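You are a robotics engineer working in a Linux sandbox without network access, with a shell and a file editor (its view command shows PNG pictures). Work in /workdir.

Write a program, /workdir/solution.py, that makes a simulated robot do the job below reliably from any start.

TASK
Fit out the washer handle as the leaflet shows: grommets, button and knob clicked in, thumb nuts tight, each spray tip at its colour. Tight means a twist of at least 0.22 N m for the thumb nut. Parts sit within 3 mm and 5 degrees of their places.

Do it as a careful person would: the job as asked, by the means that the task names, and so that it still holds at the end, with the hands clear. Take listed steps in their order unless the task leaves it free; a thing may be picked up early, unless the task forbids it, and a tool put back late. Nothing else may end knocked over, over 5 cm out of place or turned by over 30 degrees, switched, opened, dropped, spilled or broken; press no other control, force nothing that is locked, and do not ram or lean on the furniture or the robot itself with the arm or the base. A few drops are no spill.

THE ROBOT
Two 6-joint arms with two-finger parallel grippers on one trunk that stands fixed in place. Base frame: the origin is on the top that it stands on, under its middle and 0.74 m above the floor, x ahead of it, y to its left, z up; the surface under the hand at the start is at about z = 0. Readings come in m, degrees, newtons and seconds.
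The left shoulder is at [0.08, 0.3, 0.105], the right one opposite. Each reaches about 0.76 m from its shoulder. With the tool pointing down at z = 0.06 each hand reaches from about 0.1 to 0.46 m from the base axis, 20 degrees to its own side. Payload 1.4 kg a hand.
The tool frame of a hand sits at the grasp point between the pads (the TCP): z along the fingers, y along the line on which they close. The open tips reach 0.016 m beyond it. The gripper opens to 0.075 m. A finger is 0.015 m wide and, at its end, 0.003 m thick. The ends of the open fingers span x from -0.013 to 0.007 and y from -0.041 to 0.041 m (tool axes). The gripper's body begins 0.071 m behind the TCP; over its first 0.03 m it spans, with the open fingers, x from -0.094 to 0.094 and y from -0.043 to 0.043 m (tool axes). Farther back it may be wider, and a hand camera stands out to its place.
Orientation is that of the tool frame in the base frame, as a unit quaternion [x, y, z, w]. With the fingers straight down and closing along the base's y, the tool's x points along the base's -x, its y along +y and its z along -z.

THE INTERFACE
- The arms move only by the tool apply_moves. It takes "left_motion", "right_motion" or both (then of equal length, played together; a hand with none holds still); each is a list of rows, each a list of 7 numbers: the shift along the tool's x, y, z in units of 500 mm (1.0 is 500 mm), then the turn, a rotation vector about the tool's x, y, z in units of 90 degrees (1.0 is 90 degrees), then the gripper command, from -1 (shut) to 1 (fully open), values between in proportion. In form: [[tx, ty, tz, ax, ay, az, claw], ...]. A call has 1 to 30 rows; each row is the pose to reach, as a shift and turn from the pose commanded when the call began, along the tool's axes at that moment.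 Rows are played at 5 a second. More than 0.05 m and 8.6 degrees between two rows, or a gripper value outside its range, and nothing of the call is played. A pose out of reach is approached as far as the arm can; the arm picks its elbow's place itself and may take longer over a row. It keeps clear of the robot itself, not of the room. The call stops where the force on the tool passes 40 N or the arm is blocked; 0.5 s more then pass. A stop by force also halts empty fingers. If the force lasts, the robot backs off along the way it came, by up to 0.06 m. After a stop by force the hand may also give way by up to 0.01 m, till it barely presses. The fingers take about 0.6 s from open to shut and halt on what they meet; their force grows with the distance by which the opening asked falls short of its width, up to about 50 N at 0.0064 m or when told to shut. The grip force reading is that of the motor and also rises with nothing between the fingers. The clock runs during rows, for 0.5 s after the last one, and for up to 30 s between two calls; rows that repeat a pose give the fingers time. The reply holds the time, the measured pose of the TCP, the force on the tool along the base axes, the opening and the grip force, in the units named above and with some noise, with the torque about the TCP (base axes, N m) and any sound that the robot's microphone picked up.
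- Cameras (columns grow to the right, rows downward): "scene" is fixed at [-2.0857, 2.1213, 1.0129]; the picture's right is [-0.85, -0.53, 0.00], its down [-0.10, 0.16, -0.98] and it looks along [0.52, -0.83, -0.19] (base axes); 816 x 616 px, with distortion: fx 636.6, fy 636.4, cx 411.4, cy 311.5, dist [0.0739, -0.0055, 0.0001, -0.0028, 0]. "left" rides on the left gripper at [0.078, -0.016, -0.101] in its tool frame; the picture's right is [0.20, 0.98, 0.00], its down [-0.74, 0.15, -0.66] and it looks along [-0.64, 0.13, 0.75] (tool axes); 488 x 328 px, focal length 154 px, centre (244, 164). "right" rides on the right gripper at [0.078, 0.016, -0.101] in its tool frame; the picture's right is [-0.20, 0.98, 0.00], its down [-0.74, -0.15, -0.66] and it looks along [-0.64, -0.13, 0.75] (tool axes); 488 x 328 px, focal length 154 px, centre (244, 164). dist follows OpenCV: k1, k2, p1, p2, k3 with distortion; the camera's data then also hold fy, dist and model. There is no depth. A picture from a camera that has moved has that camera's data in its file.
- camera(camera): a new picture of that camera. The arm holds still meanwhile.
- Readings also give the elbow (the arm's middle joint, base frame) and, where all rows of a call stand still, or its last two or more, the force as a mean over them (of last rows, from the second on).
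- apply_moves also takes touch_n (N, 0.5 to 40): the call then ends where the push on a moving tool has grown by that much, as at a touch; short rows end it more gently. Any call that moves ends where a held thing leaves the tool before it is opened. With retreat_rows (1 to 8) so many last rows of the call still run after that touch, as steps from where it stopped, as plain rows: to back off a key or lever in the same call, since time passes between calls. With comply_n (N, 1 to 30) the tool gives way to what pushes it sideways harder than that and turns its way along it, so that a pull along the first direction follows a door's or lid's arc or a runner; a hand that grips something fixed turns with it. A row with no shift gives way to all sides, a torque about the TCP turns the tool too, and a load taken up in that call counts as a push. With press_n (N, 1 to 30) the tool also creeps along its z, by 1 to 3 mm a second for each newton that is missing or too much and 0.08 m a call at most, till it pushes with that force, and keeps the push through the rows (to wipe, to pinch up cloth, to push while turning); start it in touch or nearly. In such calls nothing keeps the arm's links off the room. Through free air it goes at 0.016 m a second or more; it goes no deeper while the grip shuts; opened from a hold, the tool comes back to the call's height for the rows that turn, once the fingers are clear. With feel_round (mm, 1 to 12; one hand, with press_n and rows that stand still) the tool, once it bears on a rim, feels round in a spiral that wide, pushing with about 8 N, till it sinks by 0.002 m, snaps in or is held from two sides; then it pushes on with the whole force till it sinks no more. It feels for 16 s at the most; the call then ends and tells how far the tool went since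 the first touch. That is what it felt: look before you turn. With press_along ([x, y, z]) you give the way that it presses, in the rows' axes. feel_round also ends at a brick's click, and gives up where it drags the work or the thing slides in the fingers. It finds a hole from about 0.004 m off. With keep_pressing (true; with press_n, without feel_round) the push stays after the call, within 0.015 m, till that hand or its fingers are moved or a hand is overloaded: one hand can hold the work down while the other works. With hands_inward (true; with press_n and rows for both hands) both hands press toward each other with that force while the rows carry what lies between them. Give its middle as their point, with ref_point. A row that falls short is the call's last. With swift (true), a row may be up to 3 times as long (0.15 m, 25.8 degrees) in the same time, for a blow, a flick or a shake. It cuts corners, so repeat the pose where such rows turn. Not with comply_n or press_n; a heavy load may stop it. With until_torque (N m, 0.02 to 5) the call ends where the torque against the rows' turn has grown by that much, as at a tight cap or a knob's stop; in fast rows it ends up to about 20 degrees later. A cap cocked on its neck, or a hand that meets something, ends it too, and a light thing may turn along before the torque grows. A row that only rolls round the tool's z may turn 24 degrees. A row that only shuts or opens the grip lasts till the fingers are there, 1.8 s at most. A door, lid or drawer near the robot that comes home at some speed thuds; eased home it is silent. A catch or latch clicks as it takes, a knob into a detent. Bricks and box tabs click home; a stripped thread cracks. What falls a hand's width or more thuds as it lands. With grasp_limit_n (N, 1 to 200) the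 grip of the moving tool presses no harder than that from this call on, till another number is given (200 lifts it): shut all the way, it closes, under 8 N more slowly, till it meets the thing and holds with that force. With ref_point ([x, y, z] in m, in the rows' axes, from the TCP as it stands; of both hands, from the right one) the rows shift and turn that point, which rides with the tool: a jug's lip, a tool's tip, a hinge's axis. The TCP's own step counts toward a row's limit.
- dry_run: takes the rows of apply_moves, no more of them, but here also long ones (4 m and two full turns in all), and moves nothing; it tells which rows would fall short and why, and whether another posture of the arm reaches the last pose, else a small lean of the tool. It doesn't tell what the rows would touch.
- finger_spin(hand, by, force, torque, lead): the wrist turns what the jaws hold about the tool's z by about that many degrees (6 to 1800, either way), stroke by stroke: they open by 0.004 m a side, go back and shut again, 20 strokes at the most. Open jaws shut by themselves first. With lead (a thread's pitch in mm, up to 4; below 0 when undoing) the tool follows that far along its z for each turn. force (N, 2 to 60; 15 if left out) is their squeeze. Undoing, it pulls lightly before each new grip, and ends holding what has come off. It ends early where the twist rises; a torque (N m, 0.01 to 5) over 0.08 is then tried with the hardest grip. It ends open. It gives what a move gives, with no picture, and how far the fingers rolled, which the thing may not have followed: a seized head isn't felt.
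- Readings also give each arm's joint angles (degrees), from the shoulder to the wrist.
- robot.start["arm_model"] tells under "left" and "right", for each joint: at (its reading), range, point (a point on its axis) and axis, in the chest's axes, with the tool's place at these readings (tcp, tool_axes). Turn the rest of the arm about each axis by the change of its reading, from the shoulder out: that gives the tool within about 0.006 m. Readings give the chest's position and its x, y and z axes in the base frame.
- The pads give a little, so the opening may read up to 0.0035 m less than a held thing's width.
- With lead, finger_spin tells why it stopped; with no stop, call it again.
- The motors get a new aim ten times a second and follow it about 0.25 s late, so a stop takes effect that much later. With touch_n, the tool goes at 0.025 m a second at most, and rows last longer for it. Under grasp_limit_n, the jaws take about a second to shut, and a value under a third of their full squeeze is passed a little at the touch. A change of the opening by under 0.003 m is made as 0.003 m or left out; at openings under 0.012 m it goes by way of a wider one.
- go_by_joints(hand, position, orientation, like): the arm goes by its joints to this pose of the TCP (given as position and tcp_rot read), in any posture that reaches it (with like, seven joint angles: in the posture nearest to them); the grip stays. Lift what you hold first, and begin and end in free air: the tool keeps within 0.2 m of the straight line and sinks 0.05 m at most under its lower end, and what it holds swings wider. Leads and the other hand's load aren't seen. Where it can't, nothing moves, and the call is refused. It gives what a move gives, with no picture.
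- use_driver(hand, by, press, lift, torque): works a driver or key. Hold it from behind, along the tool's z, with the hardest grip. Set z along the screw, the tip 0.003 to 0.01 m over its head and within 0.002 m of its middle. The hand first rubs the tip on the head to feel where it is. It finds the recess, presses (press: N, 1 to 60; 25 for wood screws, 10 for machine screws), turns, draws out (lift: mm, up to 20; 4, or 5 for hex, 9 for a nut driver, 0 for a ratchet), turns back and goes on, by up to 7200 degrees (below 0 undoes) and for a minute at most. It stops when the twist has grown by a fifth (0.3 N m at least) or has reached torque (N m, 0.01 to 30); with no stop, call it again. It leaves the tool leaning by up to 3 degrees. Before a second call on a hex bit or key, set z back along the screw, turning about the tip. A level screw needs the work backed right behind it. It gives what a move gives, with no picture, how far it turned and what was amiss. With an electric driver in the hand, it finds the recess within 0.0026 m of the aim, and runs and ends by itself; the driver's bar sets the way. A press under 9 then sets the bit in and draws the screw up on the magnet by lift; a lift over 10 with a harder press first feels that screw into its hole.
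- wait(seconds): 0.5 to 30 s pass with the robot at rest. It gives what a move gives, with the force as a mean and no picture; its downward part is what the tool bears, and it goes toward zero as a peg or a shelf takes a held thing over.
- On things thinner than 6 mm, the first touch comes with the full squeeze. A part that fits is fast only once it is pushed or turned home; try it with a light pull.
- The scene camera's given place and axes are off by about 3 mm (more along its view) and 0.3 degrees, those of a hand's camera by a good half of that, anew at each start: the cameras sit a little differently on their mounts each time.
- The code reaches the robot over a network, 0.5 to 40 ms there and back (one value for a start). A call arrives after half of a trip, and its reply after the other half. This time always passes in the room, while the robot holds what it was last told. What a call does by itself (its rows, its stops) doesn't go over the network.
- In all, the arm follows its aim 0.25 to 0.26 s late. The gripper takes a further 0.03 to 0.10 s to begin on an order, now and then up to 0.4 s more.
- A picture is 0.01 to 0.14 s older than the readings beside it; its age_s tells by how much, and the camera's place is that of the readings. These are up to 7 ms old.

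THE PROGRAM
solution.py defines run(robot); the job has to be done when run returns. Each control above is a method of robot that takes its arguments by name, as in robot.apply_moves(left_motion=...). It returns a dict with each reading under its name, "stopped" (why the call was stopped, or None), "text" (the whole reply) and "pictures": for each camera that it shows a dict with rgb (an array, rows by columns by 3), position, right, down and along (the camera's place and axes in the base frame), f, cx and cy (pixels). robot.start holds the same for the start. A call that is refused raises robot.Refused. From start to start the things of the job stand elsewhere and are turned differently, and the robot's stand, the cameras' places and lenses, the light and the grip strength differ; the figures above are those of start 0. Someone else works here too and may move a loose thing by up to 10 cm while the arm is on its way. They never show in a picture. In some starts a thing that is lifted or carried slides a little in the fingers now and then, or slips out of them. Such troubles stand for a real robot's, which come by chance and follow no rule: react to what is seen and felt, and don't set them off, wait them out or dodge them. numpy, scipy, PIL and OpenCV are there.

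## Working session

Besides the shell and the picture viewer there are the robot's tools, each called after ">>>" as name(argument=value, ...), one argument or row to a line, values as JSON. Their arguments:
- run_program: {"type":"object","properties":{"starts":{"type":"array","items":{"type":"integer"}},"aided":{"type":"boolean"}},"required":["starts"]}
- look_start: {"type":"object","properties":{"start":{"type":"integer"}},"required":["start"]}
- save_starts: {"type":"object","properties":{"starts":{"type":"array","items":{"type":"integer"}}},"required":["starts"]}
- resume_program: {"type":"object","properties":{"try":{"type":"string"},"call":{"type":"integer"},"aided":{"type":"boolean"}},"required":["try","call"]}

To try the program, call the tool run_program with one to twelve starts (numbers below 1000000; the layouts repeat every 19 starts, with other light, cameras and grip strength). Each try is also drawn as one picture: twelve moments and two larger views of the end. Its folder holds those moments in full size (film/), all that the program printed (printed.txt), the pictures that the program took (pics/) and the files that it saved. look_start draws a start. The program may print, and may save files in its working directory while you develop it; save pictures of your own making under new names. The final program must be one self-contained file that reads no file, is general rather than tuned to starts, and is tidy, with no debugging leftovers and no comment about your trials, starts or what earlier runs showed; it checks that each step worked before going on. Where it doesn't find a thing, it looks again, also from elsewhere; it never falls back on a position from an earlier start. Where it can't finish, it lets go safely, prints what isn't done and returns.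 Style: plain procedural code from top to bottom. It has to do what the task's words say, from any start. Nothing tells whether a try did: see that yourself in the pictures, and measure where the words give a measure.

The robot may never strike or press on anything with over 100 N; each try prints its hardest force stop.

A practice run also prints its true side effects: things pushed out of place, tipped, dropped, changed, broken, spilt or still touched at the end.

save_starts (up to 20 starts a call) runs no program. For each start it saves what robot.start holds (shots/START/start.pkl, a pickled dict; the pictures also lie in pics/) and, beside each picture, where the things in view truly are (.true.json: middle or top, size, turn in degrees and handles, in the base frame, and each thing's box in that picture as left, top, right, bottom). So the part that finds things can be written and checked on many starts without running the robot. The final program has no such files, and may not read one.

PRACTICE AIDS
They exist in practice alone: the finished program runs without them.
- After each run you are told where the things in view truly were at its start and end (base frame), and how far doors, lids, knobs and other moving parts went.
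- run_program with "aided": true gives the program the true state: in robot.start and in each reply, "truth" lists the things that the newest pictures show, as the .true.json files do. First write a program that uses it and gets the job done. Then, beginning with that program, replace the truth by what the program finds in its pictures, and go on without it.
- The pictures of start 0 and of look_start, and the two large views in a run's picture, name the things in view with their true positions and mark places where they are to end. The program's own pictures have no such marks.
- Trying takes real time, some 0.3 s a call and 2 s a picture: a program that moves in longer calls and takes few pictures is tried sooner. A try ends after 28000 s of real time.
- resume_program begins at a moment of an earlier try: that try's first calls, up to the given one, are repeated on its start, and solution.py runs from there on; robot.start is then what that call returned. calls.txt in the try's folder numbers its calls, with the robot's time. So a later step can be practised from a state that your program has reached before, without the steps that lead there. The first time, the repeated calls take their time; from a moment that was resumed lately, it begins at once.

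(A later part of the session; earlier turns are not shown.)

```bash
cd /workdir; wc -l src/*; cat src/p7*
```

```text
   445 src/p1_core.py
   336 src/p2_scene.py
   357 src/p3_start.py
   124 src/p4_parts.py
   314 src/p5_find.py
   198 src/p6_plan.py
   552 src/p7_work.py
   153 src/p8_run.py
  2479 total
# ---------------------------------------------------------------- keeping track of the loose parts

# Regions of the bench, each as x from, x to, y from, y to.
BESIDE_HANDLE = [(-0.23, 0.25, 0.2, 0.53), (-0.23, 0.25, -0.51, -0.2)]
ROUND_HANDLE = [(-0.25, 0.22, -0.2, 0.2)]
OUTSKIRTS = [(-0.33, 0.33, 0.53, 0.66), (-0.33, 0.2, -0.66, -0.51), (-0.33, -0.23, -0.53, 0.53), (0.25, 0.33, 0.2, 0.53)]


def drift_in(views):
    """The shift and turn on the bench by which the work frame would fit the panel, as pictures show it."""
    leeway = np.diag(np.array([0.004, 0.004, 1.5 * DEG]) ** 2)
    H, g = np.linalg.inv(leeway), np.zeros(3)
    for view in views:
        expected, J = view.pose, np.eye(6)[:, [0, 1, 5]]
        J[:3, 2] = cross(UP, expected[:3, 3])
        weight, hits, share = fit_camera(view, expected, view.doubt + J @ leeway @ J.T, (14, 9, 6, 4, 3, 2, 1.5), PANEL_EDGES)
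        if hits > 60 and share > 0.5:
            weight = weight @ np.linalg.inv(np.eye(6) + view.doubt @ weight)
            H, g = H + J.T @ weight @ J, g + J.T @ weight @ step_between(expected, view.pose)
    x, y, angle = np.linalg.solve(H, g)
    return frame([x, y, 0], rot_z(angle))


def realign():
    """The handle lies loose on its board. Measure how far it has been pushed, and move the work frame with it."""
    job.shaken, views = False, []
    for middle in (0.06, 0, -0.06):
        marks = np.array([(x, middle + y, PANEL_Z) for x in (-0.04, LABEL_X, 0.06) for y in (-0.05, 0, 0.05)])
        _, arm, pose = best_view(job.arms, marks, lambda arm, poses, seen: np.minimum(seen, 1).sum(1), (0.14, 0.2))
        if pose is not None and use(arm) and travel(arm, pose):
            views.append(snapshot(arm))
    drift = drift_in(views)
    note("realign", len(views), drift[:2, 3] * 1e3, "%.2f" % (drift[1, 0] / DEG), end=True)
    job.board = drift @ job.board
    for arm in job.arms:
        for model in (arm.model, arm.mean):
            base = drift @ base_frame(model)
            model[BASE] = np.r_[base[:3, 3], turn_of(base[:3, :3])]
        arm.sightings = [(q, lag, torque, drift @ seen, weight) for q, lag, torque, seen, weight in arm.sightings]
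        arm.fix = np.eye(4)
    for part in job.parts:
        if part.pose is not None and not in_seat(part):
            part.pose = drift @ part.pose


def lose(part):
    part.last, part.pose, part.fitted = middle_of(part), None, False


def refit(part, views):
    """Fit a loose part to new pictures, starting from where it was."""
    spread = STANDING if tilt_of(part.pose) < 3 * DEG else LYING * [0.6, 0.6, 0.4, 0.4, 0.4, 0.5]
    return fit_part(views, part.kind, part.pose, spread, FIXTURE + others_of(part))


def take_stock(regions, first_views=()):
    """Look over some regions, forget the parts that are gone from their places and find the missing ones."""
    job.unexplored = [box(*region, 0, 0.075) for region in regions]
    views = [*first_views] + [view for region in regions for view in survey(spots_in(region[:2], region[2:]))]
    job.unexplored = []
    if first_views:
        balance_colours(views)
    for part in job.parts:
        near = part.pose is not None and not part.fitted and views_of(middle_of(part), part.kind.radius, views)
        if near and not in_seat(part):
            fit = refit(part, near)
            if fit.seen > 30 and fit.share < 0.3:
                lose(part)
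    find_parts(views, regions)
    note("stock", len(views), "missing", [part.kind.name for part in job.parts if part.pose is None], end=True)


def search_near(place):
    x, y = np.clip(place[:2], [-0.2, -0.55], [0.15, 0.55])
    take_stock([(x - 0.125, x + 0.125, y - 0.125, y + 0.125)])


def close_views(place, radius):
    """Two pictures of a place from close by and from different sides."""
    targets, views = place + circle(0, 0, 0, radius, 1)[::2, :3], []

    def merit(arm, poses, seen):
        ways = unit((poses @ arm.mount)[:, :3, 3] - place)
        apart = [norm(ways - unit(view.pose[:3, 3] - place)) / 0.8 for view in views]
        return seen.mean(1) * (seen > 0).mean(1) * np.min(apart + [np.ones(len(ways))], 0)

    for _ in range(4):
        view = len(views) < 2 and look_from(*best_view(job.arms, targets, merit, (0.12, 0.2))[1:])
        views += [view] if view else []
    return views


def examine(part):
    """Make sure from close by how a loose part lies."""
    place, kind = middle_of(part), part.kind
    views, covers = close_views(place, kind.radius), FIXTURE + others_of(part)
    part.sure = True
    if views:
        fits = [identify(views, [kind], place, 0.012, covers, 0.8)] + [refit(part, views)] * (kind is not KNOB)
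        fit = max(filter(None, fits), key=lambda fit: fit.rank, default=None)
        note("examine", kind.name, *(["%.2f" % fit.share, middle_of(fit) * 1e3, "t%.0f" % (tilt_of(fit.pose) / DEG)] if fit else []), view=views[-1], tag="exam", fit=fit and (kind.name, fit.pose), end=True)
        if fit and fit.share > 0.42:
            part.pose = fit.pose
        else:
            lose(part)


# ---------------------------------------------------------------- picking up and setting down

# How far a part may be from where it is thought to be: when just gripped, when carried, and after a slip.
GRIPPED = np.r_[0.0015, 0.0015, 0.0004, [2.5 * DEG] * 3]
CARRIED = np.r_[0.0004, 0.0004, 0.0008, [1 * DEG] * 3]
SLID = np.r_[0.0004, 0.0004, 0.002, [1.5 * DEG] * 3]
SWUNG = np.r_[0.0004, 0.0004, 0.002, [4.5 * DEG] * 3]
# A grommet stays round only in a very light grip.
RUBBER_OPENING = 0.0234
# Where to aim in turn until a part enters: away from the camera and across its view.
ENTRY_SEARCH = np.array([(-0.3, 0), (-1.3, 0), (0.7, 0), (-0.4, 0.9), (-0.4, -0.9), (-2.2, 0), (1.6, 0), (0, 0)]) / 1000


def held_pose(arm):
    return tool_pose(arm) @ arm.grip


def fit_held(view, kind, tool, grip, covers, swings):
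    """Fit a held part to a picture. Where it doesn't sit as it did, try the ways in which it may have slipped."""
    fits = [fit_part([view], kind, tool @ grip, CARRIED, covers)]
    moved = norm(middle_of(fits[0]) - apply(tool @ grip, kind.middle)) > 0.0015
    for pitch, slide in itertools.product(swings, (-0.003, 0.003, -0.007)):
        if pitch == 0 and moved or max(fit.share for fit in fits) < (0.35 if pitch else 0.55):
            swing = frame([0, 0, 0.011], rot_y(pitch * DEG)) @ frame([0, 0, -0.011])
            start = shifted(tool @ swing @ grip, slide * UP)
            fits.append(fit_part([view], kind, start, SWUNG if pitch else SLID, covers))
            fits[-1].rank -= (0.02 if moved else 0.12) + 0.012 * abs(pitch)
    return max(fits, key=lambda fit: fit.rank)


def see_in_hand(arm, free=True):
    """Take a picture and measure how the held part sits between the pads. Gives whether it is there.

    Unless the part hangs free, the arm is bent and too little of the part shows to tell that it has swung.
    """
    if arm.held is None:
        return False
    part, view = arm.held, look(arm, free)
    tool = tool_pose(arm)
    fit = fit_held(view, part.kind, tool, arm.first_grip, FIXTURE + others_of(part), (0, -14, 14) if free else (0,))
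    slip = step_between(tool @ arm.first_grip @ frame(part.kind.middle), fit.pose @ frame(part.kind.middle))
    slipped = norm(slip[:3]) > 0.002 or norm(slip[3:]) > 6 * DEG
    note("hand %.2f" % fit.share, *[slip[:3] * 1e3, "%.0f" % (norm(slip[3:]) / DEG)] * int(slipped or norm(slip[:3]) > 0.0006), *["SLIP"] * int(slipped), view=view, tag="hand", fit=(part.kind.name, fit.pose))
    if fit.share > 0.3:
        arm.grip = inverse(tool) @ fit.pose
        arm.first_grip = arm.grip if slipped and fit.share > 0.5 else arm.first_grip
    elif part.kind is GROMMET:
        # The jaws stand where they were told to, so only the picture tells that a grommet is gone.
        note("GONE")
        part.last = tool[:3, 3] if part.last is None else part.last
        let_go(arm)
    return arm.held is not None


def jaws(arm, opening):
    """Set the jaws with the arm relaxed, so that it neither drags the part nor jumps when it lets go."""
    play(arm, [arm.q] * 2, opening)


def back_off(arm, rise=0.04):
    return move_straight(arm, above(arm, tool_pose(arm), rise))


def let_go(arm):
    arm.held = None
    play(arm, [arm.q] * 2)
    set_grip(arm, arm.width + SPARE_WIDTH + 0.002)
    back_off(arm)


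def pick_up(part, move):
    """Look at a part once more from close by, grip it and lift it. Gives whether it is in the hand."""
    arm, kind = move.arm, part.kind
    arm.failures.append(move.tool)
    if not use(arm) or not travel(arm, above(arm, move.tool, 0.04), move.width + SPARE_WIDTH + 0.003):
        note("NO WAY to pick")
        return False
    view = look(arm)
    fit = refit(part, [view])
    note("pick", kind.name, arm.name, "%.1f" % move.cost, "lean%.0f" % (np.arccos(-move.tool[2, 2]) / DEG), "%.2f" % fit.share, (middle_of(fit) - middle_of(part)) * 1e3, view=view, tag="pick", fit=(kind.name, fit.pose))
    if fit.share < 0.4 and fit.seen > 20:
        part.sure = False
        examine(part)
        return False
    turned = fit.pose[:3, :3] @ part.pose[:3, :3].T if kind.turns else aligning(part.pose[:3, 2], fit.pose[:3, 2])
    tool = frame(middle_of(fit), turned) @ frame(-middle_of(part)) @ move.tool
    part.pose = fit.pose
    if approach(arm, tool):
        settle(arm, tool, tries=8)
    miss = step_between(tool, tool_pose(arm))[:3]
    there = norm(miss[:2]) < 0.004 and -0.0045 < miss[2] < 0.0025
    note("e", miss * 1e3)
    if there:
        jaws(arm, RUBBER_OPENING if kind is GROMMET else 0.0)
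        note("w%.1f" % (arm.width * 1e3))
    if not there or abs(arm.width - move.width) > 0.006:
        set_grip(arm, move.width + SPARE_WIDTH)
        back_off(arm)
        part.sure = False
        return False
    view = look(arm, False)
    grip = inverse(tool_pose(arm)) @ tool @ move.grip
    grip = shifted(grip, [0, (apply(move.grip, kind.centre) - apply(grip, kind.centre))[1], 0])
    fit = fit_part([view], kind, tool_pose(arm) @ grip, GRIPPED, FIXTURE + others_of(part))
    note("grip %.2f" % fit.share, (middle_of(fit) - apply(tool_pose(arm) @ grip, kind.middle)) * 1e3, view=view, tag="grip", fit=(kind.name, fit.pose))
    if kind.turns == 1 and fit.share < 0.4 and part.regrips < 2:
        # A bracket has turned in the closing jaws.
        part.regrips, part.sure = part.regrips + 1, False
        let_go(arm)
        return False
    arm.grip = arm.first_grip = inverse(tool_pose(arm)) @ fit.pose if fit.share > 0.4 else grip
    arm.held, part.origin, part.pose, part.last = part, part.pose, None, None
    back_off(arm, 0.035)
    if kind is GROMMET and not see_in_hand(arm):
        part.pose, part.last, part.sure = part.origin, None, False
    if arm.held:
        arm.failures.pop()
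    return arm.held is part


def lower(arm, point, height):
    """Bring a point of the tool to a height with the shoulder alone, so that nothing else slips."""
    return adjust(arm, touchdown(arm, point, height)[0] - arm.q)


def enter(arm, seat, depth):
    """Line the held part up over its hole or post and lower it until it has entered."""
    kind, entry = arm.held.kind, shifted(seat, depth * UP)
    keyed = kind.turns == 1
    enough = 0.0025 if kind is GROMMET else 0.0033 if keyed or kind is NUT else 0.0048
    if not travel(arm, poses_of(arm, [over(arm, entry @ inverse(arm.grip), 0.01)])[0]):
        note("NO WAY to enter")
        return False
    searched, unsettled = 0, 0
    while searched < len(ENTRY_SEARCH) and unsettled < 5 and see_in_hand(arm):
        sight = entry[:3, 3] - (tool_pose(arm) @ arm.mount)[:3, 3]
        away, across = ENTRY_SEARCH[searched] - [0.0004 * (kind in TIPS), 0]
        aim = shifted(entry, rot_z(np.arctan2(sight[1], sight[0])) @ [away, across, 0])
        off = settle(arm, aim @ inverse(arm.grip), arm.grip[:3, 3], 0.007, 0.0003, 0.003, 2 * DEG, 0.5 * DEG * keyed, 8)
        if off > 0.001:
            note("OFF %.1f" % (off * 1e3))
            unsettled += 1
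            if unsettled % 2 == 0:
                back_off(arm, 0.006)
            continue
        lower(arm, arm.grip[:3, 3], entry[2, 3] - 2.3 * enough)
        see_in_hand(arm, False)
        note("enter", (held_pose(arm)[:3, 3] - entry[:3, 3]) * 1e3, "t%.1f" % (tilt_of(held_pose(arm)) / DEG))
        if kind is not GROMMET and arm.held and 0.0008 < entry[2, 3] - held_pose(arm)[2, 3] < enough:
            play(arm, [pushing(arm, shifted(tool_pose(arm), -0.002 * UP), 6, entry[:3, 3])] * 2)
            see_in_hand(arm, False)
            note("urged", (held_pose(arm)[:3, 3] - entry[:3, 3]) * 1e3)
        if not arm.held or held_pose(arm)[2, 3] < entry[2, 3] - enough:
            return arm.held is not None
        searched += 1
        lower(arm, arm.grip[:3, 3], entry[2, 3] + 0.008)
    job.shaken = True
    return False


def set_down(arm, options):
    """Let the held part go in the handiest of some stopovers. Gives whether that worked."""
    part = arm.held
    poses = np.array([turns_at(part.kind, option.pose) for option in options])
    costs = reach_table(arm, part, shifted_up(poses.reshape(-1, 4, 4), 0.002), False)[1].reshape(poses.shape[:2])
    k, n = np.unravel_index(np.argmin(costs + [[option.cost] for option in options]), costs.shape)
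    option, pose = options[k], poses[k, n]
    note("down", *option.state[:2] if option.state else "O", pose[:3, 3] * 1e3, "t%.0f" % (tilt_of(pose) / DEG), "%.1f" % costs[k, n])
    if not np.isfinite(costs[k, n]):
        return False
    if option.depth:
        there = enter(arm, pose, option.depth)
    else:
        there = travel(arm, shifted(pose, 0.025 * UP) @ inverse(arm.grip))
        see_in_hand(arm)
    if not there or not arm.held:
        arm.failures.append(pose @ inverse(arm.grip))
        return False
    approach(arm, pose @ inverse(arm.grip))
    if held_pose(arm)[2, 3] > pose[2, 3] + 0.0015:
        lower(arm, arm.grip[:3, 3], pose[2, 3])
    let_go(arm)
    part.pose, part.sure = option.rest @ inverse(option.pose) @ pose, option.cost == 0 and tilt_of(pose) < DEG
    return True


def put_aside(arm):
    """Free the hand of its part: at a stopover, where the part came from, or else as it hangs."""
    for attempt in range(5):
        if arm.held:
            kind, origin = arm.held.kind, shifted(arm.held.origin, 0.002 * UP)
            options = [option for option in stopovers(arm.held, origin)
                       if option.rest[2, 2] > -0.9 and not (attempt and option.depth)]
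            for option in options:
                option.cost += 6 * (option.rest[2, 2] < 0.9)
            options += [Record(pose=T, rest=T, depth=0.0, cost=8.0, state=None) for T in pick_poses(kind, origin)]
            for spot, heading, pitch in itertools.product(stations(arm.held), range(0, 360, 30), (0, 20)):
                T = standing_at(kind, spot, tool_axes(heading * DEG, pitch * DEG) @ arm.grip[:3, :3])
                options.append(Record(pose=T, rest=T, depth=0.0, cost=14.0, state=None))
            set_down(arm, options)
    if arm.held:
        part = arm.held
        move_straight(arm, shifted(tool_pose(arm), (drop_height(apply(held_pose(arm), part.kind.skin)) + 0.001) * UP))
        part.last = held_pose(arm)[:3, 3]
        let_go(arm)


# ---------------------------------------------------------------- fitting

CLICKING = [GROMMET, BUTTON, KNOB]
NUT_TRAVEL = 0.006


def entry_depth(part):
    """How far a part still has to sink when it first meets its hole or its post."""
    kind = part.kind
    if kind.turns == 1 or kind is NUT:
        return PANEL_Z + 0.021 - part.seat[2, 3]
    return 0.011 if kind is KNOB else 0.016 if kind in TIPS else PANEL_Z - part.seat[2, 3]


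def in_seat(part):
    """Whether a part stands in its hole or on its post, if not yet all the way down."""
    off = part.pose[:3, 3] - part.seat[:3, 3]
    turned = part.kind.turns == 1 and part.pose[0, 0] < np.cos(5 * DEG)
    return norm(off[:2]) < 0.003 and off[2] < entry_depth(part) - 0.0015 and tilt_of(part.pose) < 9 * DEG and not turned


def stack_of(part):
    """The parts that share a part's place on the panel, from the bottom up."""
    return [other for other in job.parts if norm((other.seat - part.seat)[:2, 3]) < 0.001]


def cocked_fit(part, views, covers):
    """The best fit of a part that has caught askew in the mouth of its hole."""
    middle = apply(part.seat, part.kind.middle + entry_depth(part) / 2 * UP)
    starts = [frame(middle, rot_z(way * DEG) @ rot_y(tilt * DEG)) @ frame(-part.kind.middle)
              for tilt in (25, 60) for way in range(0, 360, 60)]
    return max((fit_part(views, part.kind, start, LYING * [0.5, 0.5, 1, 1, 1, 1], covers) for start in starts),
               key=lambda fit: fit.share)


def see_in_seat(part, views):
    """Fit a part to pictures of its seat. Gives how far above the seat it is, or None if it isn't in it."""
    if not views:
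        return None
    slack = 0.0007 if part.kind.turns == 1 else 0.00025
    spread, covers = np.r_[slack, slack, 0.003, 2 * DEG, 2 * DEG, 15 * DEG], FIXTURE + others_of(part)
    starts = [shifted(part.seat, rise * UP) for rise in np.arange(0, entry_depth(part) + 0.002, 0.004)]
    starts += [start @ frame([0, 0, 0], rot_z(30 * DEG)) for start in starts if part.kind is NUT]
    fit = max((fit_part(views, part.kind, start, spread, covers) for start in starts), key=lambda fit: fit.share)
    if part.kind in CLICKING and not part.clicked and fit.share < 0.68:
        cocked = cocked_fit(part, views, covers)
        if cocked.share > max(fit.share + 0.1, 0.5) and tilt_of(cocked.pose) > 12 * DEG:
            fit, part.pose = cocked, cocked.pose
    rise = fit.pose[2, 3] - part.seat[2, 3]
    note("seen%d %.2f" % (len(views), fit.share), (fit.pose[:3, 3] - part.seat[:3, 3]) * 1e3, "t%.0f" % (tilt_of(fit.pose) / DEG), view=views[0], tag="done", fit=(part.kind.name, fit.pose))
    if fit.share < 0.33 or rise < -0.003 or not in_seat(Record(kind=part.kind, pose=fit.pose, seat=part.seat)):
        return None
    part.pose = fit.pose
    return rise


def check_seat(part, views, limit=0.0018):
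    """As see_in_seat, but with a second look from elsewhere unless the part shows to be down to the limit."""
    rise = see_in_seat(part, views)
    if rise is None or rise > limit:
        rise = see_in_seat(part, close_views(apply(part.seat, part.kind.middle), part.kind.radius))
    return rise


def press(arm, part, tool, point, forces):
    """Push down harder and harder, or until the part snaps home, then ease off."""
    for force in forces:
        if part.clicked or not play(arm, [pushing(arm, tool, force, point)] * 2):
            break
        note("%d:%.1f" % (force, (tool_pose(arm)[2, 3] - tool[2, 3]) * 1e3))
        if force == forces[0]:
            tool = shifted(tool, np.clip(tool_pose(arm)[2, 3] - tool[2, 3], -0.003, 0.008) * UP)
    play(arm, [joints_for(arm, tool)] * 2)


def insert(arm):
    """Put the held part into its seat, press it and let it go. Gives whether it went in."""
    part, kind = arm.held, arm.held.kind
    costs = seat_costs(arm, part, False)
    seat = seat_poses(part)[costs.argmin()]
    if not np.isfinite(costs.min()) or not enter(arm, seat, entry_depth(part)):
        arm.failures.append(seat @ inverse(arm.grip))
        note("NOT ENTERED %.1f" % costs.min())
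        return False
    seat = shifted(seat, (NUT_TRAVEL if kind is NUT else 0.002 if kind is GROMMET else 0) * UP)
    forces = (4, 9, 13, 17) if kind is KNOB else (4, 8) if kind in TIPS else (2,) if kind is GROMMET else (4,)
    for twist in np.array([0, 1.5, -1.5, 3, -3, 5, -5]) * DEG:
        tool = seat @ frame([0, 0, 0], rot_z(twist)) @ inverse(arm.grip)
        if twist:
            move_straight(arm, shifted(tool, 0.013 * UP), 0.004)
            settle(arm, shifted(tool, 0.013 * UP), arm.grip[:3, 3], across=0.001, height=0.003, yaw=0.4 * DEG)
        move_straight(arm, tool, 0.004)
        press(arm, part, tool, apply(held_pose(arm), kind.centre), forces)
        if kind.turns != 1 or not see_in_hand(arm, False) or apply(held_pose(arm), [0.03, 0, 0])[2] < seat[2, 3] + 0.004:
            break
    part.pose, part.last = seat, None
    let_go(arm)
    return True


def fingertips_on(part, top, width, way=(0, 0, 0)):
    """The arm and the tool pose that suit best to stand the fingertips on a part's top and follow it along a way."""
    angles = np.array(list(itertools.product(range(0, 360, 15), range(-24, 37, 12), (0, -24, 24)))) * DEG
    tools = np.array([[frame(place + 0.008 * UP - axes @ [0.0005, 0, 0.008], axes) for place in (top, top + way)]
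                      for axes in itertools.starmap(tool_axes, angles)]).reshape(-1, 4, 4)
    costs = np.array([tool_costs(arm, tools, np.full(len(tools), width - SPARE_WIDTH), surroundings(arm, part), True)
                      + arm.parked for arm in job.arms]).reshape(2, -1, 2).max(2)
    side, k = np.unravel_index(costs.argmin(), costs.shape)
    job.arms[side].failures.append(tools[2 * k])
    return job.arms[side], tools[2 * k] if np.isfinite(costs.min()) else None


def push_home(part):
    """Press a part down in its seat with the fingertips, by way of the part that stands in it if there is one."""
    upper = [other for other in stack_of(part) if other.pose is not None and in_seat(other)][-1]
    top, rise = apply(upper.seat, upper.kind.height * UP), max(part.pose[2, 3] - part.seat[2, 3], 0)
    width = 0.015 if upper.kind is GROMMET else 0.004
    arm, tool = fingertips_on(upper, top, width)
    if tool is not None and use(arm) and travel(arm, shifted(tool, (0.014 + rise) * UP), width):
        look(arm)
        if settle(arm, tool, (0, 0, FINGER_END), 0.01 + rise, 0.0008, 0.004) < 0.003:
            lower(arm, (0, 0, 0), tool[2, 3])
            note("push")
            press(arm, part, tool, top, (5, 11, 16, 20, 24, 28)[:5 + part.pushes] if part.kind in CLICKING else (4, 8, 12))
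        back_off(arm)
    part.pushes += 1
    if part.clicked:
        arm.failures.pop()


def way_out(part):
    """The short way over the bench that takes a part to where it is gripped most easily, or None."""
    skin, best = apply(part.pose, part.kind.skin), (np.inf, None)
    for way in [rot_z(heading * DEG) @ [0.035, 0, 0] for heading in range(0, 360, 30)]:
        swept = skin + np.array([0.4, 0.7, 1])[:, None, None] * way
        if drop_height(swept).max() < 0.002 and gap_of(swept, np.zeros(1), others_of(part) + BACKDROP).min() > 0.002:
            poses = pick_poses(part.kind, shifted(part.pose, way))
            cost = min(reach_table(arm, part, poses)[1].min() for arm in job.arms)
            best = min(best, (cost, way), key=lambda pair: pair[0])
    return best[1]


def draw_out(part):
    """Drag a part that the fingers can't get round into the open. Gives whether there was a way to try that."""
    plumb = apply(part.pose, part.kind.centre) + np.arange(0.05, -0.01, -0.001)[:, None] * UP
    top, way = plumb[gap_of(plumb[:, None], np.zeros(1), solids_of([part]), 0.03).clip(0).argmin()], way_out(part)
    if way is None:
        return False
    arm, tool = fingertips_on(part, top, 0.004, way)
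    if tool is None or not use(arm) or not travel(arm, above(arm, tool, 0.03), 0.004):
        return False
    look(arm)
    note("draw", arm.name, part.kind.name, top * 1e3, way * 1e3, tool[2, :3] * 10)
    if approach(arm, tool):
        shifts = np.r_[0, np.linspace(0, 1, 8), 1][:, None] * way - 0.002 * UP
        play(arm, [pushing(arm, shifted(tool, shift), 4, top + shift) for shift in shifts])
    back_off(arm)
    lose(part)
    return True


# ---------------------------------------------------------------- turning a thumb nut

NUT_OPENING, THREAD_PITCH, FREE_TURNS, TIGHT_TWIST = 0.046, 0.001, 5.1, 0.38


def turning_tool(part, heading, rise):
    """The tool on a nut, leaning so that the wrist stands over the stud and the fingers clear the bracket."""
    axes = tool_axes(heading, np.arctan2(*-HAND_LINK[::2]))
    return frame(part.seat[:3, 3] + (rise + 0.012) * UP - axes @ [0, 0, 0.011], axes)


def plan_strokes(part):
    """The arm, the heading at which each stroke begins and the stroke's length, a multiple of the nut's lobes."""
    headings, plans = np.arange(0, -480, -10) * DEG, []
    tools = np.array([turning_tool(part, heading, 0.0) for heading in headings])
    for arm in job.arms:
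        solids = surroundings(arm, part)
        costs = tool_costs(arm, tools, np.full(len(tools), NUT_OPENING - SPARE_WIDTH), solids, True) + arm.parked
        costs[room(arm, tools, NUT_OPENING, solids, tips=0.006) < 0.006] = np.inf
        plans += [(costs[k:k + count + 1].max() + 18 / count, arm, headings[k], count * 10 * DEG)
                  for k in range(36) for count in (6, 12)]
    return min(plans, key=lambda plan: plan[0])


def twist_of(arm):
    """The clockwise twist that the wrist puts on what it holds, from how far it trails its aim."""
    return (-step_between(chain(arm.side, arm.q)[2], chain(arm.side, arm.aim)[2])[5] - 0.9 * DEG) * STIFFNESS[5]


def stroke(arm, part, heading, length, rise, twists):
    """Turn the held nut clockwise, in smaller steps as it nears its seat and once it bites.

    Gives by how much the twist has grown over that of the free nut, or None if the arm was stopped.
    """
    angle, free, grown = 0.0, np.median(twists) if len(twists) > 5 else 0.0, [0.0, 0.0]
    stride = length if part.turned + length < FREE_TURNS * 2 * np.pi else 20 * DEG
    while angle < length - 1e-6 and min(grown[-2:]) < TIGHT_TWIST:
        step = min(stride if grown[-1] < 0.14 else 4 * DEG, length - angle)
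        angles = np.linspace(angle, angle + step, 2 + int(step / (7.6 * DEG)))[1:]
        part.turned += step
        if not follow(arm, [turning_tool(part, heading - a, rise) for a in angles]):
            return None
        twists.append(twist_of(arm))
        angle, grown = angle + step, grown + [twists[-1] - free]
    note("%.2f" % grown[-1])
    return min(grown[-2:])


def tighten(part):
    """Run a nut down its stud, stroke by stroke. Gives whether it came tight."""
    cost, arm, heading, length = plan_strokes(part)
    rise, twist, twists = max(NUT_TRAVEL - THREAD_PITCH * part.turned / (2 * np.pi), 0), None, []
    note("strokes", arm.name, "%.1f %.0f %.0f" % (cost, heading / DEG, length / DEG))
    start = turning_tool(part, heading, rise)
    if np.isfinite(cost) and use(arm) and travel(arm, shifted(start, 0.03 * UP), NUT_OPENING):
        look(arm)
        approach(arm, start)
        for count in range(int(9 * 2 * np.pi / length)):
            if settle(arm, turning_tool(part, heading, rise), across=0.003, height=0.003) > 0.005:
                break
            jaws(arm, 0.0)
            twist = stroke(arm, part, heading, length, rise, twists) if arm.width > 0.026 else None
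            jaws(arm, NUT_OPENING)
            if twist is None or twist >= TIGHT_TWIST:
                break
            if count % 4 == 3:
                look(arm, False)
            rise = max(rise - THREAD_PITCH * length / (2 * np.pi), 0)
            if not follow(arm, [turning_tool(part, heading - a, rise) for a in np.arange(length, -1e-6, -7.5 * DEG)[1:]]):
                break
        back_off(arm)
        job.shaken = True
        note("free %.2f" % np.median(twists or [0]))
    if twist is None or twist < TIGHT_TWIST:
        arm.failures.append(turning_tool(part, heading - length / 2, 0.0))
        return False
    return True
```

```bash
cd /workdir; cat src/p8*; cat src/p6*
```

```text
# ---------------------------------------------------------------- the job, step by step


def glance(part, slant=0.0):
    """A picture of a part that has just been worked on, if the hand's camera sees it at a slant from where it is."""
    views = views_of(middle_of(part), part.kind.radius, [look(arm) for arm in job.arms if not arm.parked])
    return [view for view in views if norm(unit(view.pose[:3, 3] - middle_of(part))[:2]) > slant]


def fasten(part):
    """Check a part that has been put in its seat, and push or turn it home if it needs that."""
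    kind = part.kind
    if not part.clicked:
        if kind is NUT or kind in CLICKING and part.pushes == 0:
            rise = check_seat(part, glance(part), 0.009 if kind is NUT else 0.004)
        else:
            rise = check_seat(part, [] if kind in CLICKING else glance(part, 0.22))
        if rise is None:
            examine(part)
        elif kind is NUT:
            part.fitted = tighten(part)
        elif (part.pushes >= 3 and rise < 0.0006) if kind in CLICKING else rise < 0.0022:
            part.fitted = True
        elif kind.turns != 1:
            push_home(part)
    if part.fitted or part.clicked:
        part.pose, part.fitted = part.seat, True


def loose_like(part):
    """The loose parts whose places are known and that would do for this part's seat, the plainest first."""
    alike = [other for other in job.parts if other.kind is part.kind and not other.fitted and other.pose is not None
             and (other is part or not in_seat(other))]
    return sorted(alike, key=lambda other: (tilt_of(other.pose) > 3 * DEG) + norm(middle_of(other) - part.seat[:3, 3]))


def exchange(part, other):
    for name in ("pose", "last", "sure"):
        vars(part)[name], vars(other)[name] = vars(other)[name], vars(part)[name]


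def choose_move(part):
    """Of like parts, take the one that is easiest to bring to this seat. Gives the plan for it."""
    best = None
    for other in loose_like(part):
        exchange(part, other)
        move = plan_move(part)
        exchange(part, other)
        if move and (best is None or move.cost < best[0].cost):
            best = move, other
        if best and best[0].cost < 4:
            break
    if best:
        exchange(part, best[1])
    return best and best[0]


def find_again(part):
    """Search for parts that went missing: near where they were, and for this one farther and farther round."""
    for lost in job.parts:
        if lost.pose is None and lost.last is not None:
            place, lost.last = lost.last, None
            search_near(place)
    for regions in (BESIDE_HANDLE, ROUND_HANDLE, OUTSKIRTS, BESIDE_HANDLE + ROUND_HANDLE):
        if not loose_like(part):
            take_stock(regions)
    return bool(loose_like(part))


def carry(part, move):
    """Pick a part up and take it to its seat or to the next stopover. Gives whether it came into the hand."""
    if not pick_up(part, move):
        return False
    part.pushes, part.turned, part.clicked = 0, 0.0, False
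    if not (set_down(move.arm, move.stopovers) if move.stopovers else insert(move.arm)):
        put_aside(move.arm)
    return True


def out_of_time():
    return job.reply["clock"] > 6000


def bring_home(part):
    """Fit one part, whatever has become of it."""
    stuck, balked = 0, 0
    for _ in range(26):
        note(end=True)
        if job.shaken:
            realign()
        if part.fitted or out_of_time() or not find_again(part):
            return
        seated = part.pose is not None and in_seat(part)
        if seated and stuck < (1 if part.kind.turns == 1 else 4):
            fasten(part)
            stuck += 1
            continue
        if not ready_for(part) or seated and part.kind is NUT:
            return
        move = choose_move(part)
        loose = part if move else loose_like(part)[0]
        note(*["NO PLAN", part.kind.name] * (move is None))
        if not loose.sure:
            examine(loose)
        elif move and balked < 4:
            stuck, balked = 0, 0 if carry(part, move) else balked + 1
        elif not balked:
            search_near(middle_of(loose))
            balked = 1
        elif not in_seat(loose) and draw_out(loose) or move:
            balked = 0
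        else:
            return


def inspect():
    """Look the handle over once more and strike off the parts that are no longer in their places."""
    views = survey(spots_in((-0.08, 0.09), (-0.17, 0.18)), 1.6)
    for part in job.parts:
        if part.fitted and part.kind is not GROMMET:
            note(part.kind.name)
            rise = check_seat(part, views_of(middle_of(part), part.kind.radius, views))
            part.fitted = rise is not None and rise < 0.0025
            if rise is None:
                lose(part)
    note(end=True)


def ready_for(part):
    """Whether what lies under a part is in place."""
    return stack_of(part)[0] is part or stack_of(part)[0].fitted


def run(robot):
    views = begin(robot)
    if not views:
        print("Nothing is done: the handle was not found.")
        return
    take_stock(BESIDE_HANDLE, views)
    views.clear()
    for patience in (1, 2, 3):
        while due := [part for part in job.parts if not part.fitted and part.failures < patience and ready_for(part)]:
            bring_home(due[0])
            due[0].failures += not due[0].fitted and ready_for(due[0])
            note("==", due[0].kind.name, due[0].fitted, round(job.reply["clock"]), end=True)
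        inspect()
        if all(part.fitted for part in job.parts):
            break
    for arm in job.arms:
        put_aside(arm)
        park(arm)
    missing = [part.kind.name for part in job.parts if not part.fitted]
    print("Not done: " + ", ".join(missing) + "." if missing else "All parts are fitted.")
# ---------------------------------------------------------------- ways to hold a part

# Where each kind may be gripped, in mm: the point, the line of closing, the width, the depth on the pads and a cost.
X, Y = (1, 0, 0), (0, 1, 0)
PLATE_HOLDS = [((x, 0, 4.5), Y, 32, 3, 1.0) for x in (-10, 15)]
HOLDS = {GROMMET.name: [((0, 0, 11.5), Y, 27, 3.5, 0), ((0, 0, 13), Y, 27, 1.6, 1.5)],
         NUT.name: [((0, 0, 11.5), Y, 29.6, 5.5, 0), ((0, 0, 14.5), Y, 29.6, 2, 1.2)],
         BUTTON.name: [((0, 0, 14), Y, 27, 3.5, 0), ((0, 0, 15.5), Y, 27, 2.5, 1.2)],
         KNOB.name: [((0, 0, 9), Y, 30, 6, 0), ((0, 0, 14.5), Y, 30, 2, 1.2)],
         CLEANER.name: [((0, 0, 29), Y, 15, 7, 0)],
         **{tip.name: [((0, 0, 24.5), Y, 20.6, 6, 0), ((0, 0, 8), Y, 11, 3.5, 1)] for tip in TIPS},
         HOOK.name: [((59, 0, 40), Y, 31.6, 12, 0), ((69, 8, 51.5), X, 30, 5, 1), ((69, -8, 51.5), X, 30, 5, 1)]
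         + PLATE_HOLDS,
         HOLDER.name: [((58, 0, 36), Y, 42.6, 12, 0), ((58, 17.4, 42), X, 10, 3.5, 1), ((58, -17.4, 42), X, 10, 3.5, 1)]
         + PLATE_HOLDS}
SPARE_WIDTH = 0.011
SLIM = TIPS + [CLEANER]


def grips_of(kind):
    """All poses in the tool frame in which a part can sit between the pads, with their widths and costs."""
    if not hasattr(kind, "grips"):
        grips = []
        for point, closing, width, depth, cost in HOLDS[kind.name]:
            depths = [(depth, 0.0)] + [(2.5, 0.6)] * (3.5 < depth < 10)
            for sign, angle, (depth, extra) in itertools.product((1, -1)[:1 + (kind.turns == 1)], range(0, 360, 8), depths):
                y = sign * np.array(closing, float)
                z = turn(y * angle * DEG) @ -UP
                axes = np.c_[cross(y, z), y, z]
                tool = frame(np.array(point) / 1000 - axes @ [0.001, 0, FINGER_END - depth / 1000], axes)
                hand = hand_balls(1, width / 1000 + 0.002)
                if gap_of(apply(tool, hand[:, :3]), hand[:, 3], kind.solids) > -0.0004:
                    grips.append((inverse(tool), width / 1000, cost + extra))
        kind.grips, kind.widths, kind.grip_costs = map(np.array, zip(*grips))
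    return kind.grips


def spun(pose, count):
    """A pose turned round the part's own axis in so many even steps."""
    return np.array([pose @ frame([0, 0, 0], rot_z(2 * np.pi * k / count)) for k in range(count)])


def tool_costs(arm, tools, widths, solids, strict):
    """How awkward each tool pose is to work in; infinite where it is out of reach or lacks room."""
    costs = np.full(len(tools), np.inf)
    lean, slant = np.arccos(np.clip(-tools[:, 2, 2], -1, 1)), np.abs(tools[:, 2, 1])
    ok = np.flatnonzero((lean < 65 * DEG) & (slant < 0.45))
    q = rough_joints(arm, tools[ok])
    spare = np.minimum(joint_room(q), joint_room(rough_joints(arm, shifted_up(tools[ok], 0.035))) + 2 * DEG)
    able = spare > (5 if strict else 0.5) * DEG
    ok, q, spare = ok[able], q[able], spare[able]
    costs[ok] = ((lean[ok] / (32 * DEG)) ** 2 + (slant[ok] / 0.25) ** 2 + 4 * DEG / spare + (q[:, 4] / (45 * DEG)) ** 2
                 + (q[:, 5] / (130 * DEG)) ** 2 + ramp(q[:, 2], -25 * DEG, -65 * DEG) ** 2 * 3)
    for failed in arm.failures:
        alike = (norm(tools[ok, :3, 3] - failed[:3, 3]) < 0.025) & (np.sum(tools[ok, :3, :3] * failed[:3, :3], (1, 2)) > 2.88)
        costs[ok] += 2 * alike
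    for width in np.unique(widths[ok]):
        some = ok[widths[ok] == width]
        gaps = room(arm, tools[some], width + SPARE_WIDTH, solids, limit=0.012, tips=0.004)
        costs[some] += np.where(gaps > (0.002 if strict else -0.002), (0.004 / np.maximum(gaps, 0.0015)) ** 2, np.inf)
    return costs


def shifted_up(poses, rise):
    return poses + rise * np.outer([0, 0, 1, 0], [0, 0, 0, 1])


def reach_table(arm, part, poses, strict=True):
    """The tool poses and costs for each pose of a part (rows) and each grip on it (columns), or the grip it is held in."""
    if arm.held is part:
        grips, widths = arm.grip[None], np.array([round(arm.width, 3)])
    else:
        grips, widths = grips_of(part.kind), part.kind.widths
    tools = poses[:, None] @ np.linalg.inv(grips)[None]
    costs = tool_costs(arm, tools.reshape(-1, 4, 4), np.tile(widths, len(poses)), surroundings(arm, part), strict)
    return tools, costs.reshape(tools.shape[:2])


def pick_poses(kind, pose):
    """A part's pose in all the turns round its axis that look the same."""
    return spun(pose, kind.turns) if kind.turns else spun(frame(pose[:3, 3], levelled(pose[:3, :3])), 24)


def levelled(axes):
    """Axes turned round their own z until their y is level."""
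    return axes @ rot_z(np.arctan2(axes[2, 1], axes[2, 0]) if abs(axes[2, 2]) < 0.995 else 0)


def seat_poses(part):
    return spun(part.seat, 1 if part.kind.turns == 1 else 36)


def seat_costs(arm, part, strict=True):
    """The costs of fitting a part in each turn of its seat, where a leaning tool counts double."""
    tools, costs = reach_table(arm, part, shifted_up(seat_poses(part), 0.002), strict)
    return costs + (np.arccos(np.clip(-tools[..., 2, 2], -1, 1)) / (32 * DEG)) ** 2


def stations(part):
    """Free flat places to set a part down at: one handy for each arm and one for both."""
    spots = np.array([(x, y, 0.0) for x in np.arange(-0.2, 0.15, 0.012) for y in np.arange(-0.42, 0.43, 0.012)])
    rim = circle(0, 0, 0, part.kind.radius + 0.012, 0.008)[:, :3]
    floors = floor_under(spots[:, None] + rim)
    spots[:, 2] = floor_under(spots)
    spots = spots[(floors == spots[:, 2:]).all(1) & (spots[:, 2] < BOARD_Z + 0.001)]
    solids = [solid for solid in surroundings(job.left, part) if solid not in (BENCH, BOARD, BOARD_RIM)]
    gaps = gap_of((spots + 0.02 * UP)[:, None], np.zeros(1), solids, 0.12) - part.kind.radius
    far = [np.abs(norm(spots - apply(base_frame(arm.model), [0.06, 0.3 * arm.side, 0])) - 0.35) for arm in job.arms]
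    crowding = np.where(gaps > 0.022, np.maximum(0.07 - gaps, 0) * 3, np.inf) + 0.03 * (spots[:, 2] < BOARD_Z)
    return [spots[k] for k in {np.argmin(way + crowding) for way in (*far, np.maximum(*far))}]


def landing(kind, tilt):
    """The tilt, in whole degrees, in which a turned part comes to rest if it is let go at another."""
    angles = np.arange(181) * DEG
    heights = -((kind.skin - kind.centre) @ [np.sin(angles), 0 * angles, np.cos(angles)]).min(0)
    tilt = int(np.clip(tilt, 0, 180))
    for _ in range(60):
        first = max(tilt - 4, 0)
        tilt = first + int(heights[first:tilt + 5].argmin())
    return tilt


def releases(kind, pose):
    """The ways up in which a part may be let go, each with the way up in which it then comes to rest."""
    if kind.turns == 1:
        return [(up, up) for up in kind.rests if up[2] == 1 or abs(up[2]) < 0.55 and tilt_of(pose) > 100 * DEG]
    pairs = {(tilt, landing(kind, tilt)) for tilt in range(0, 181, 12)
             if abs(landing(kind, tilt + 9) - landing(kind, tilt - 9)) < 25}
    pairs |= {(rest, rest) for _, rest in pairs}
    return [[rot_y(tilt * DEG) @ UP for tilt in pair] for pair in sorted(pairs) if pair[1] > 0 or kind not in SLIM]


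def standing_at(kind, spot, axes):
    pose = frame(spot, axes) @ frame(-kind.middle)
    return shifted(pose, (spot[2] - apply(pose, kind.skin)[:, 2].min()) * UP)


def stopovers(part, origin):
    """Poses in which a part may be let go on its way. Those that end in the same rest have the same state."""
    kind, options = part.kind, []
    for (n, spot), (up, rest), yaw in itertools.product(enumerate(stations(part)), releases(kind, origin), range(0, 360, 30)):
        pose, end = [standing_at(kind, spot, rot_z(yaw * DEG) @ aligning(way, UP)) for way in (up, rest)]
        options.append(Record(pose=pose, rest=end, depth=0.0, cost=(norm(up - rest) / 0.55) ** 2,
                              state=(n, *rest.round(2), yaw * (kind.turns == 1 or abs(rest[2]) < 0.99))))
    for n, hole in enumerate(rack_holes() if kind in SLIM else []):
        depth = kind.solids[-2 if kind in TIPS else 1].low[2]
        pose = frame([*hole, RACK_Z - depth])
        if gap_of(apply(pose, kind.middle)[None], np.zeros(1), others_of(part)) > 0.02:
            options += [Record(pose=T, rest=T, depth=depth, cost=0.0, state=("rack", n)) for T in spun(pose, 12)]
    return options


def turns_at(kind, pose):
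    """The turns of a part round its axis that a grip planned for a stopover can have."""
    return spun(pose, 1 if kind.turns == 1 else 2)


def plan_move(part, strict=True):
    """The cheapest way to bring a part to its seat. Gives the first leg: arm, grip, tool pose and where to."""
    kind = part.kind
    picks = [reach_table(arm, part, pick_poses(kind, part.pose), strict) for arm in job.arms]
    starts = np.array([costs.min(0) + kind.grip_costs + 0.2 * arm.parked for arm, (_, costs) in zip(job.arms, picks)])
    seats = np.array([seat_costs(arm, part, strict).min(0) for arm in job.arms])
    totals, chosen = starts + seats, []
    options = stopovers(part, part.pose) if totals.min() > 5.5 and np.isfinite(starts.min()) else []
    if options:
        poses = np.array([turns_at(kind, option.pose) for option in options])
        tables = np.array([reach_table(arm, part, poses.reshape(-1, 4, 4))[1].reshape(*poses.shape[:2], -1).min(1)
                           for arm in job.arms])
        costs, names = np.array([option.cost for option in options]), [option.state for option in options]
        states, ends = np.array([names.index(name) for name in names]), seats
        for _ in range(3):
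            onward = np.full(len(options), np.inf)
            np.minimum.at(onward, states, np.where(costs < 1e-6, (tables + kind.grip_costs + ends[:, None]).min((0, 2)), np.inf))
            legs = tables + (onward[states] + costs + 3)[:, None]
            ends = np.minimum(seats, legs.min(1))
        legs = legs + starts[:, None]
        if legs.min() < totals.min():
            best = np.unravel_index(legs.argmin(), legs.shape)[1]
            totals, chosen = legs[:, best], [option for option in options if option.state == options[best].state]
    if not np.isfinite(totals.min()):
        return plan_move(part, False) if strict else None
    side, grip = np.unravel_index(totals.argmin(), totals.shape)
    tools, costs = picks[side]
    return Record(arm=job.arms[side], tool=tools[costs[:, grip].argmin(), grip], grip=kind.grips[grip],
                  width=kind.widths[grip], stopovers=chosen, cost=totals.min() + 10 * (not strict))


def make_parts():
    """The parts in the leaflet's order, each with its seat."""
    seats = [(GROMMET, hole, -0.007) for hole in TIP_HOLES]
    seats += [(BUTTON, BUTTON_HOLE, -0.01), (KNOB, SPINDLE, 0.001), (HOOK, (STUD_X, STUD_Y), 0.0),
              (HOLDER, (STUD_X, -STUD_Y), 0.0), (NUT, (STUD_X, STUD_Y), 0.0078), (NUT, (STUD_X, -STUD_Y), 0.0078)]
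    seats += [(tip, hole, -0.008) for tip, hole in zip(TIPS, TIP_HOLES)] + [(CLEANER, CLEANER_HOLE, -0.0177)]
    return [Record(kind=kind, seat=frame([*place, PANEL_Z + height]), pose=None, last=None, origin=None,
                   sure=False, pushes=0, regrips=0, turned=0.0, clicked=False, fitted=False, failures=0)
            for kind, place, height in seats]
```

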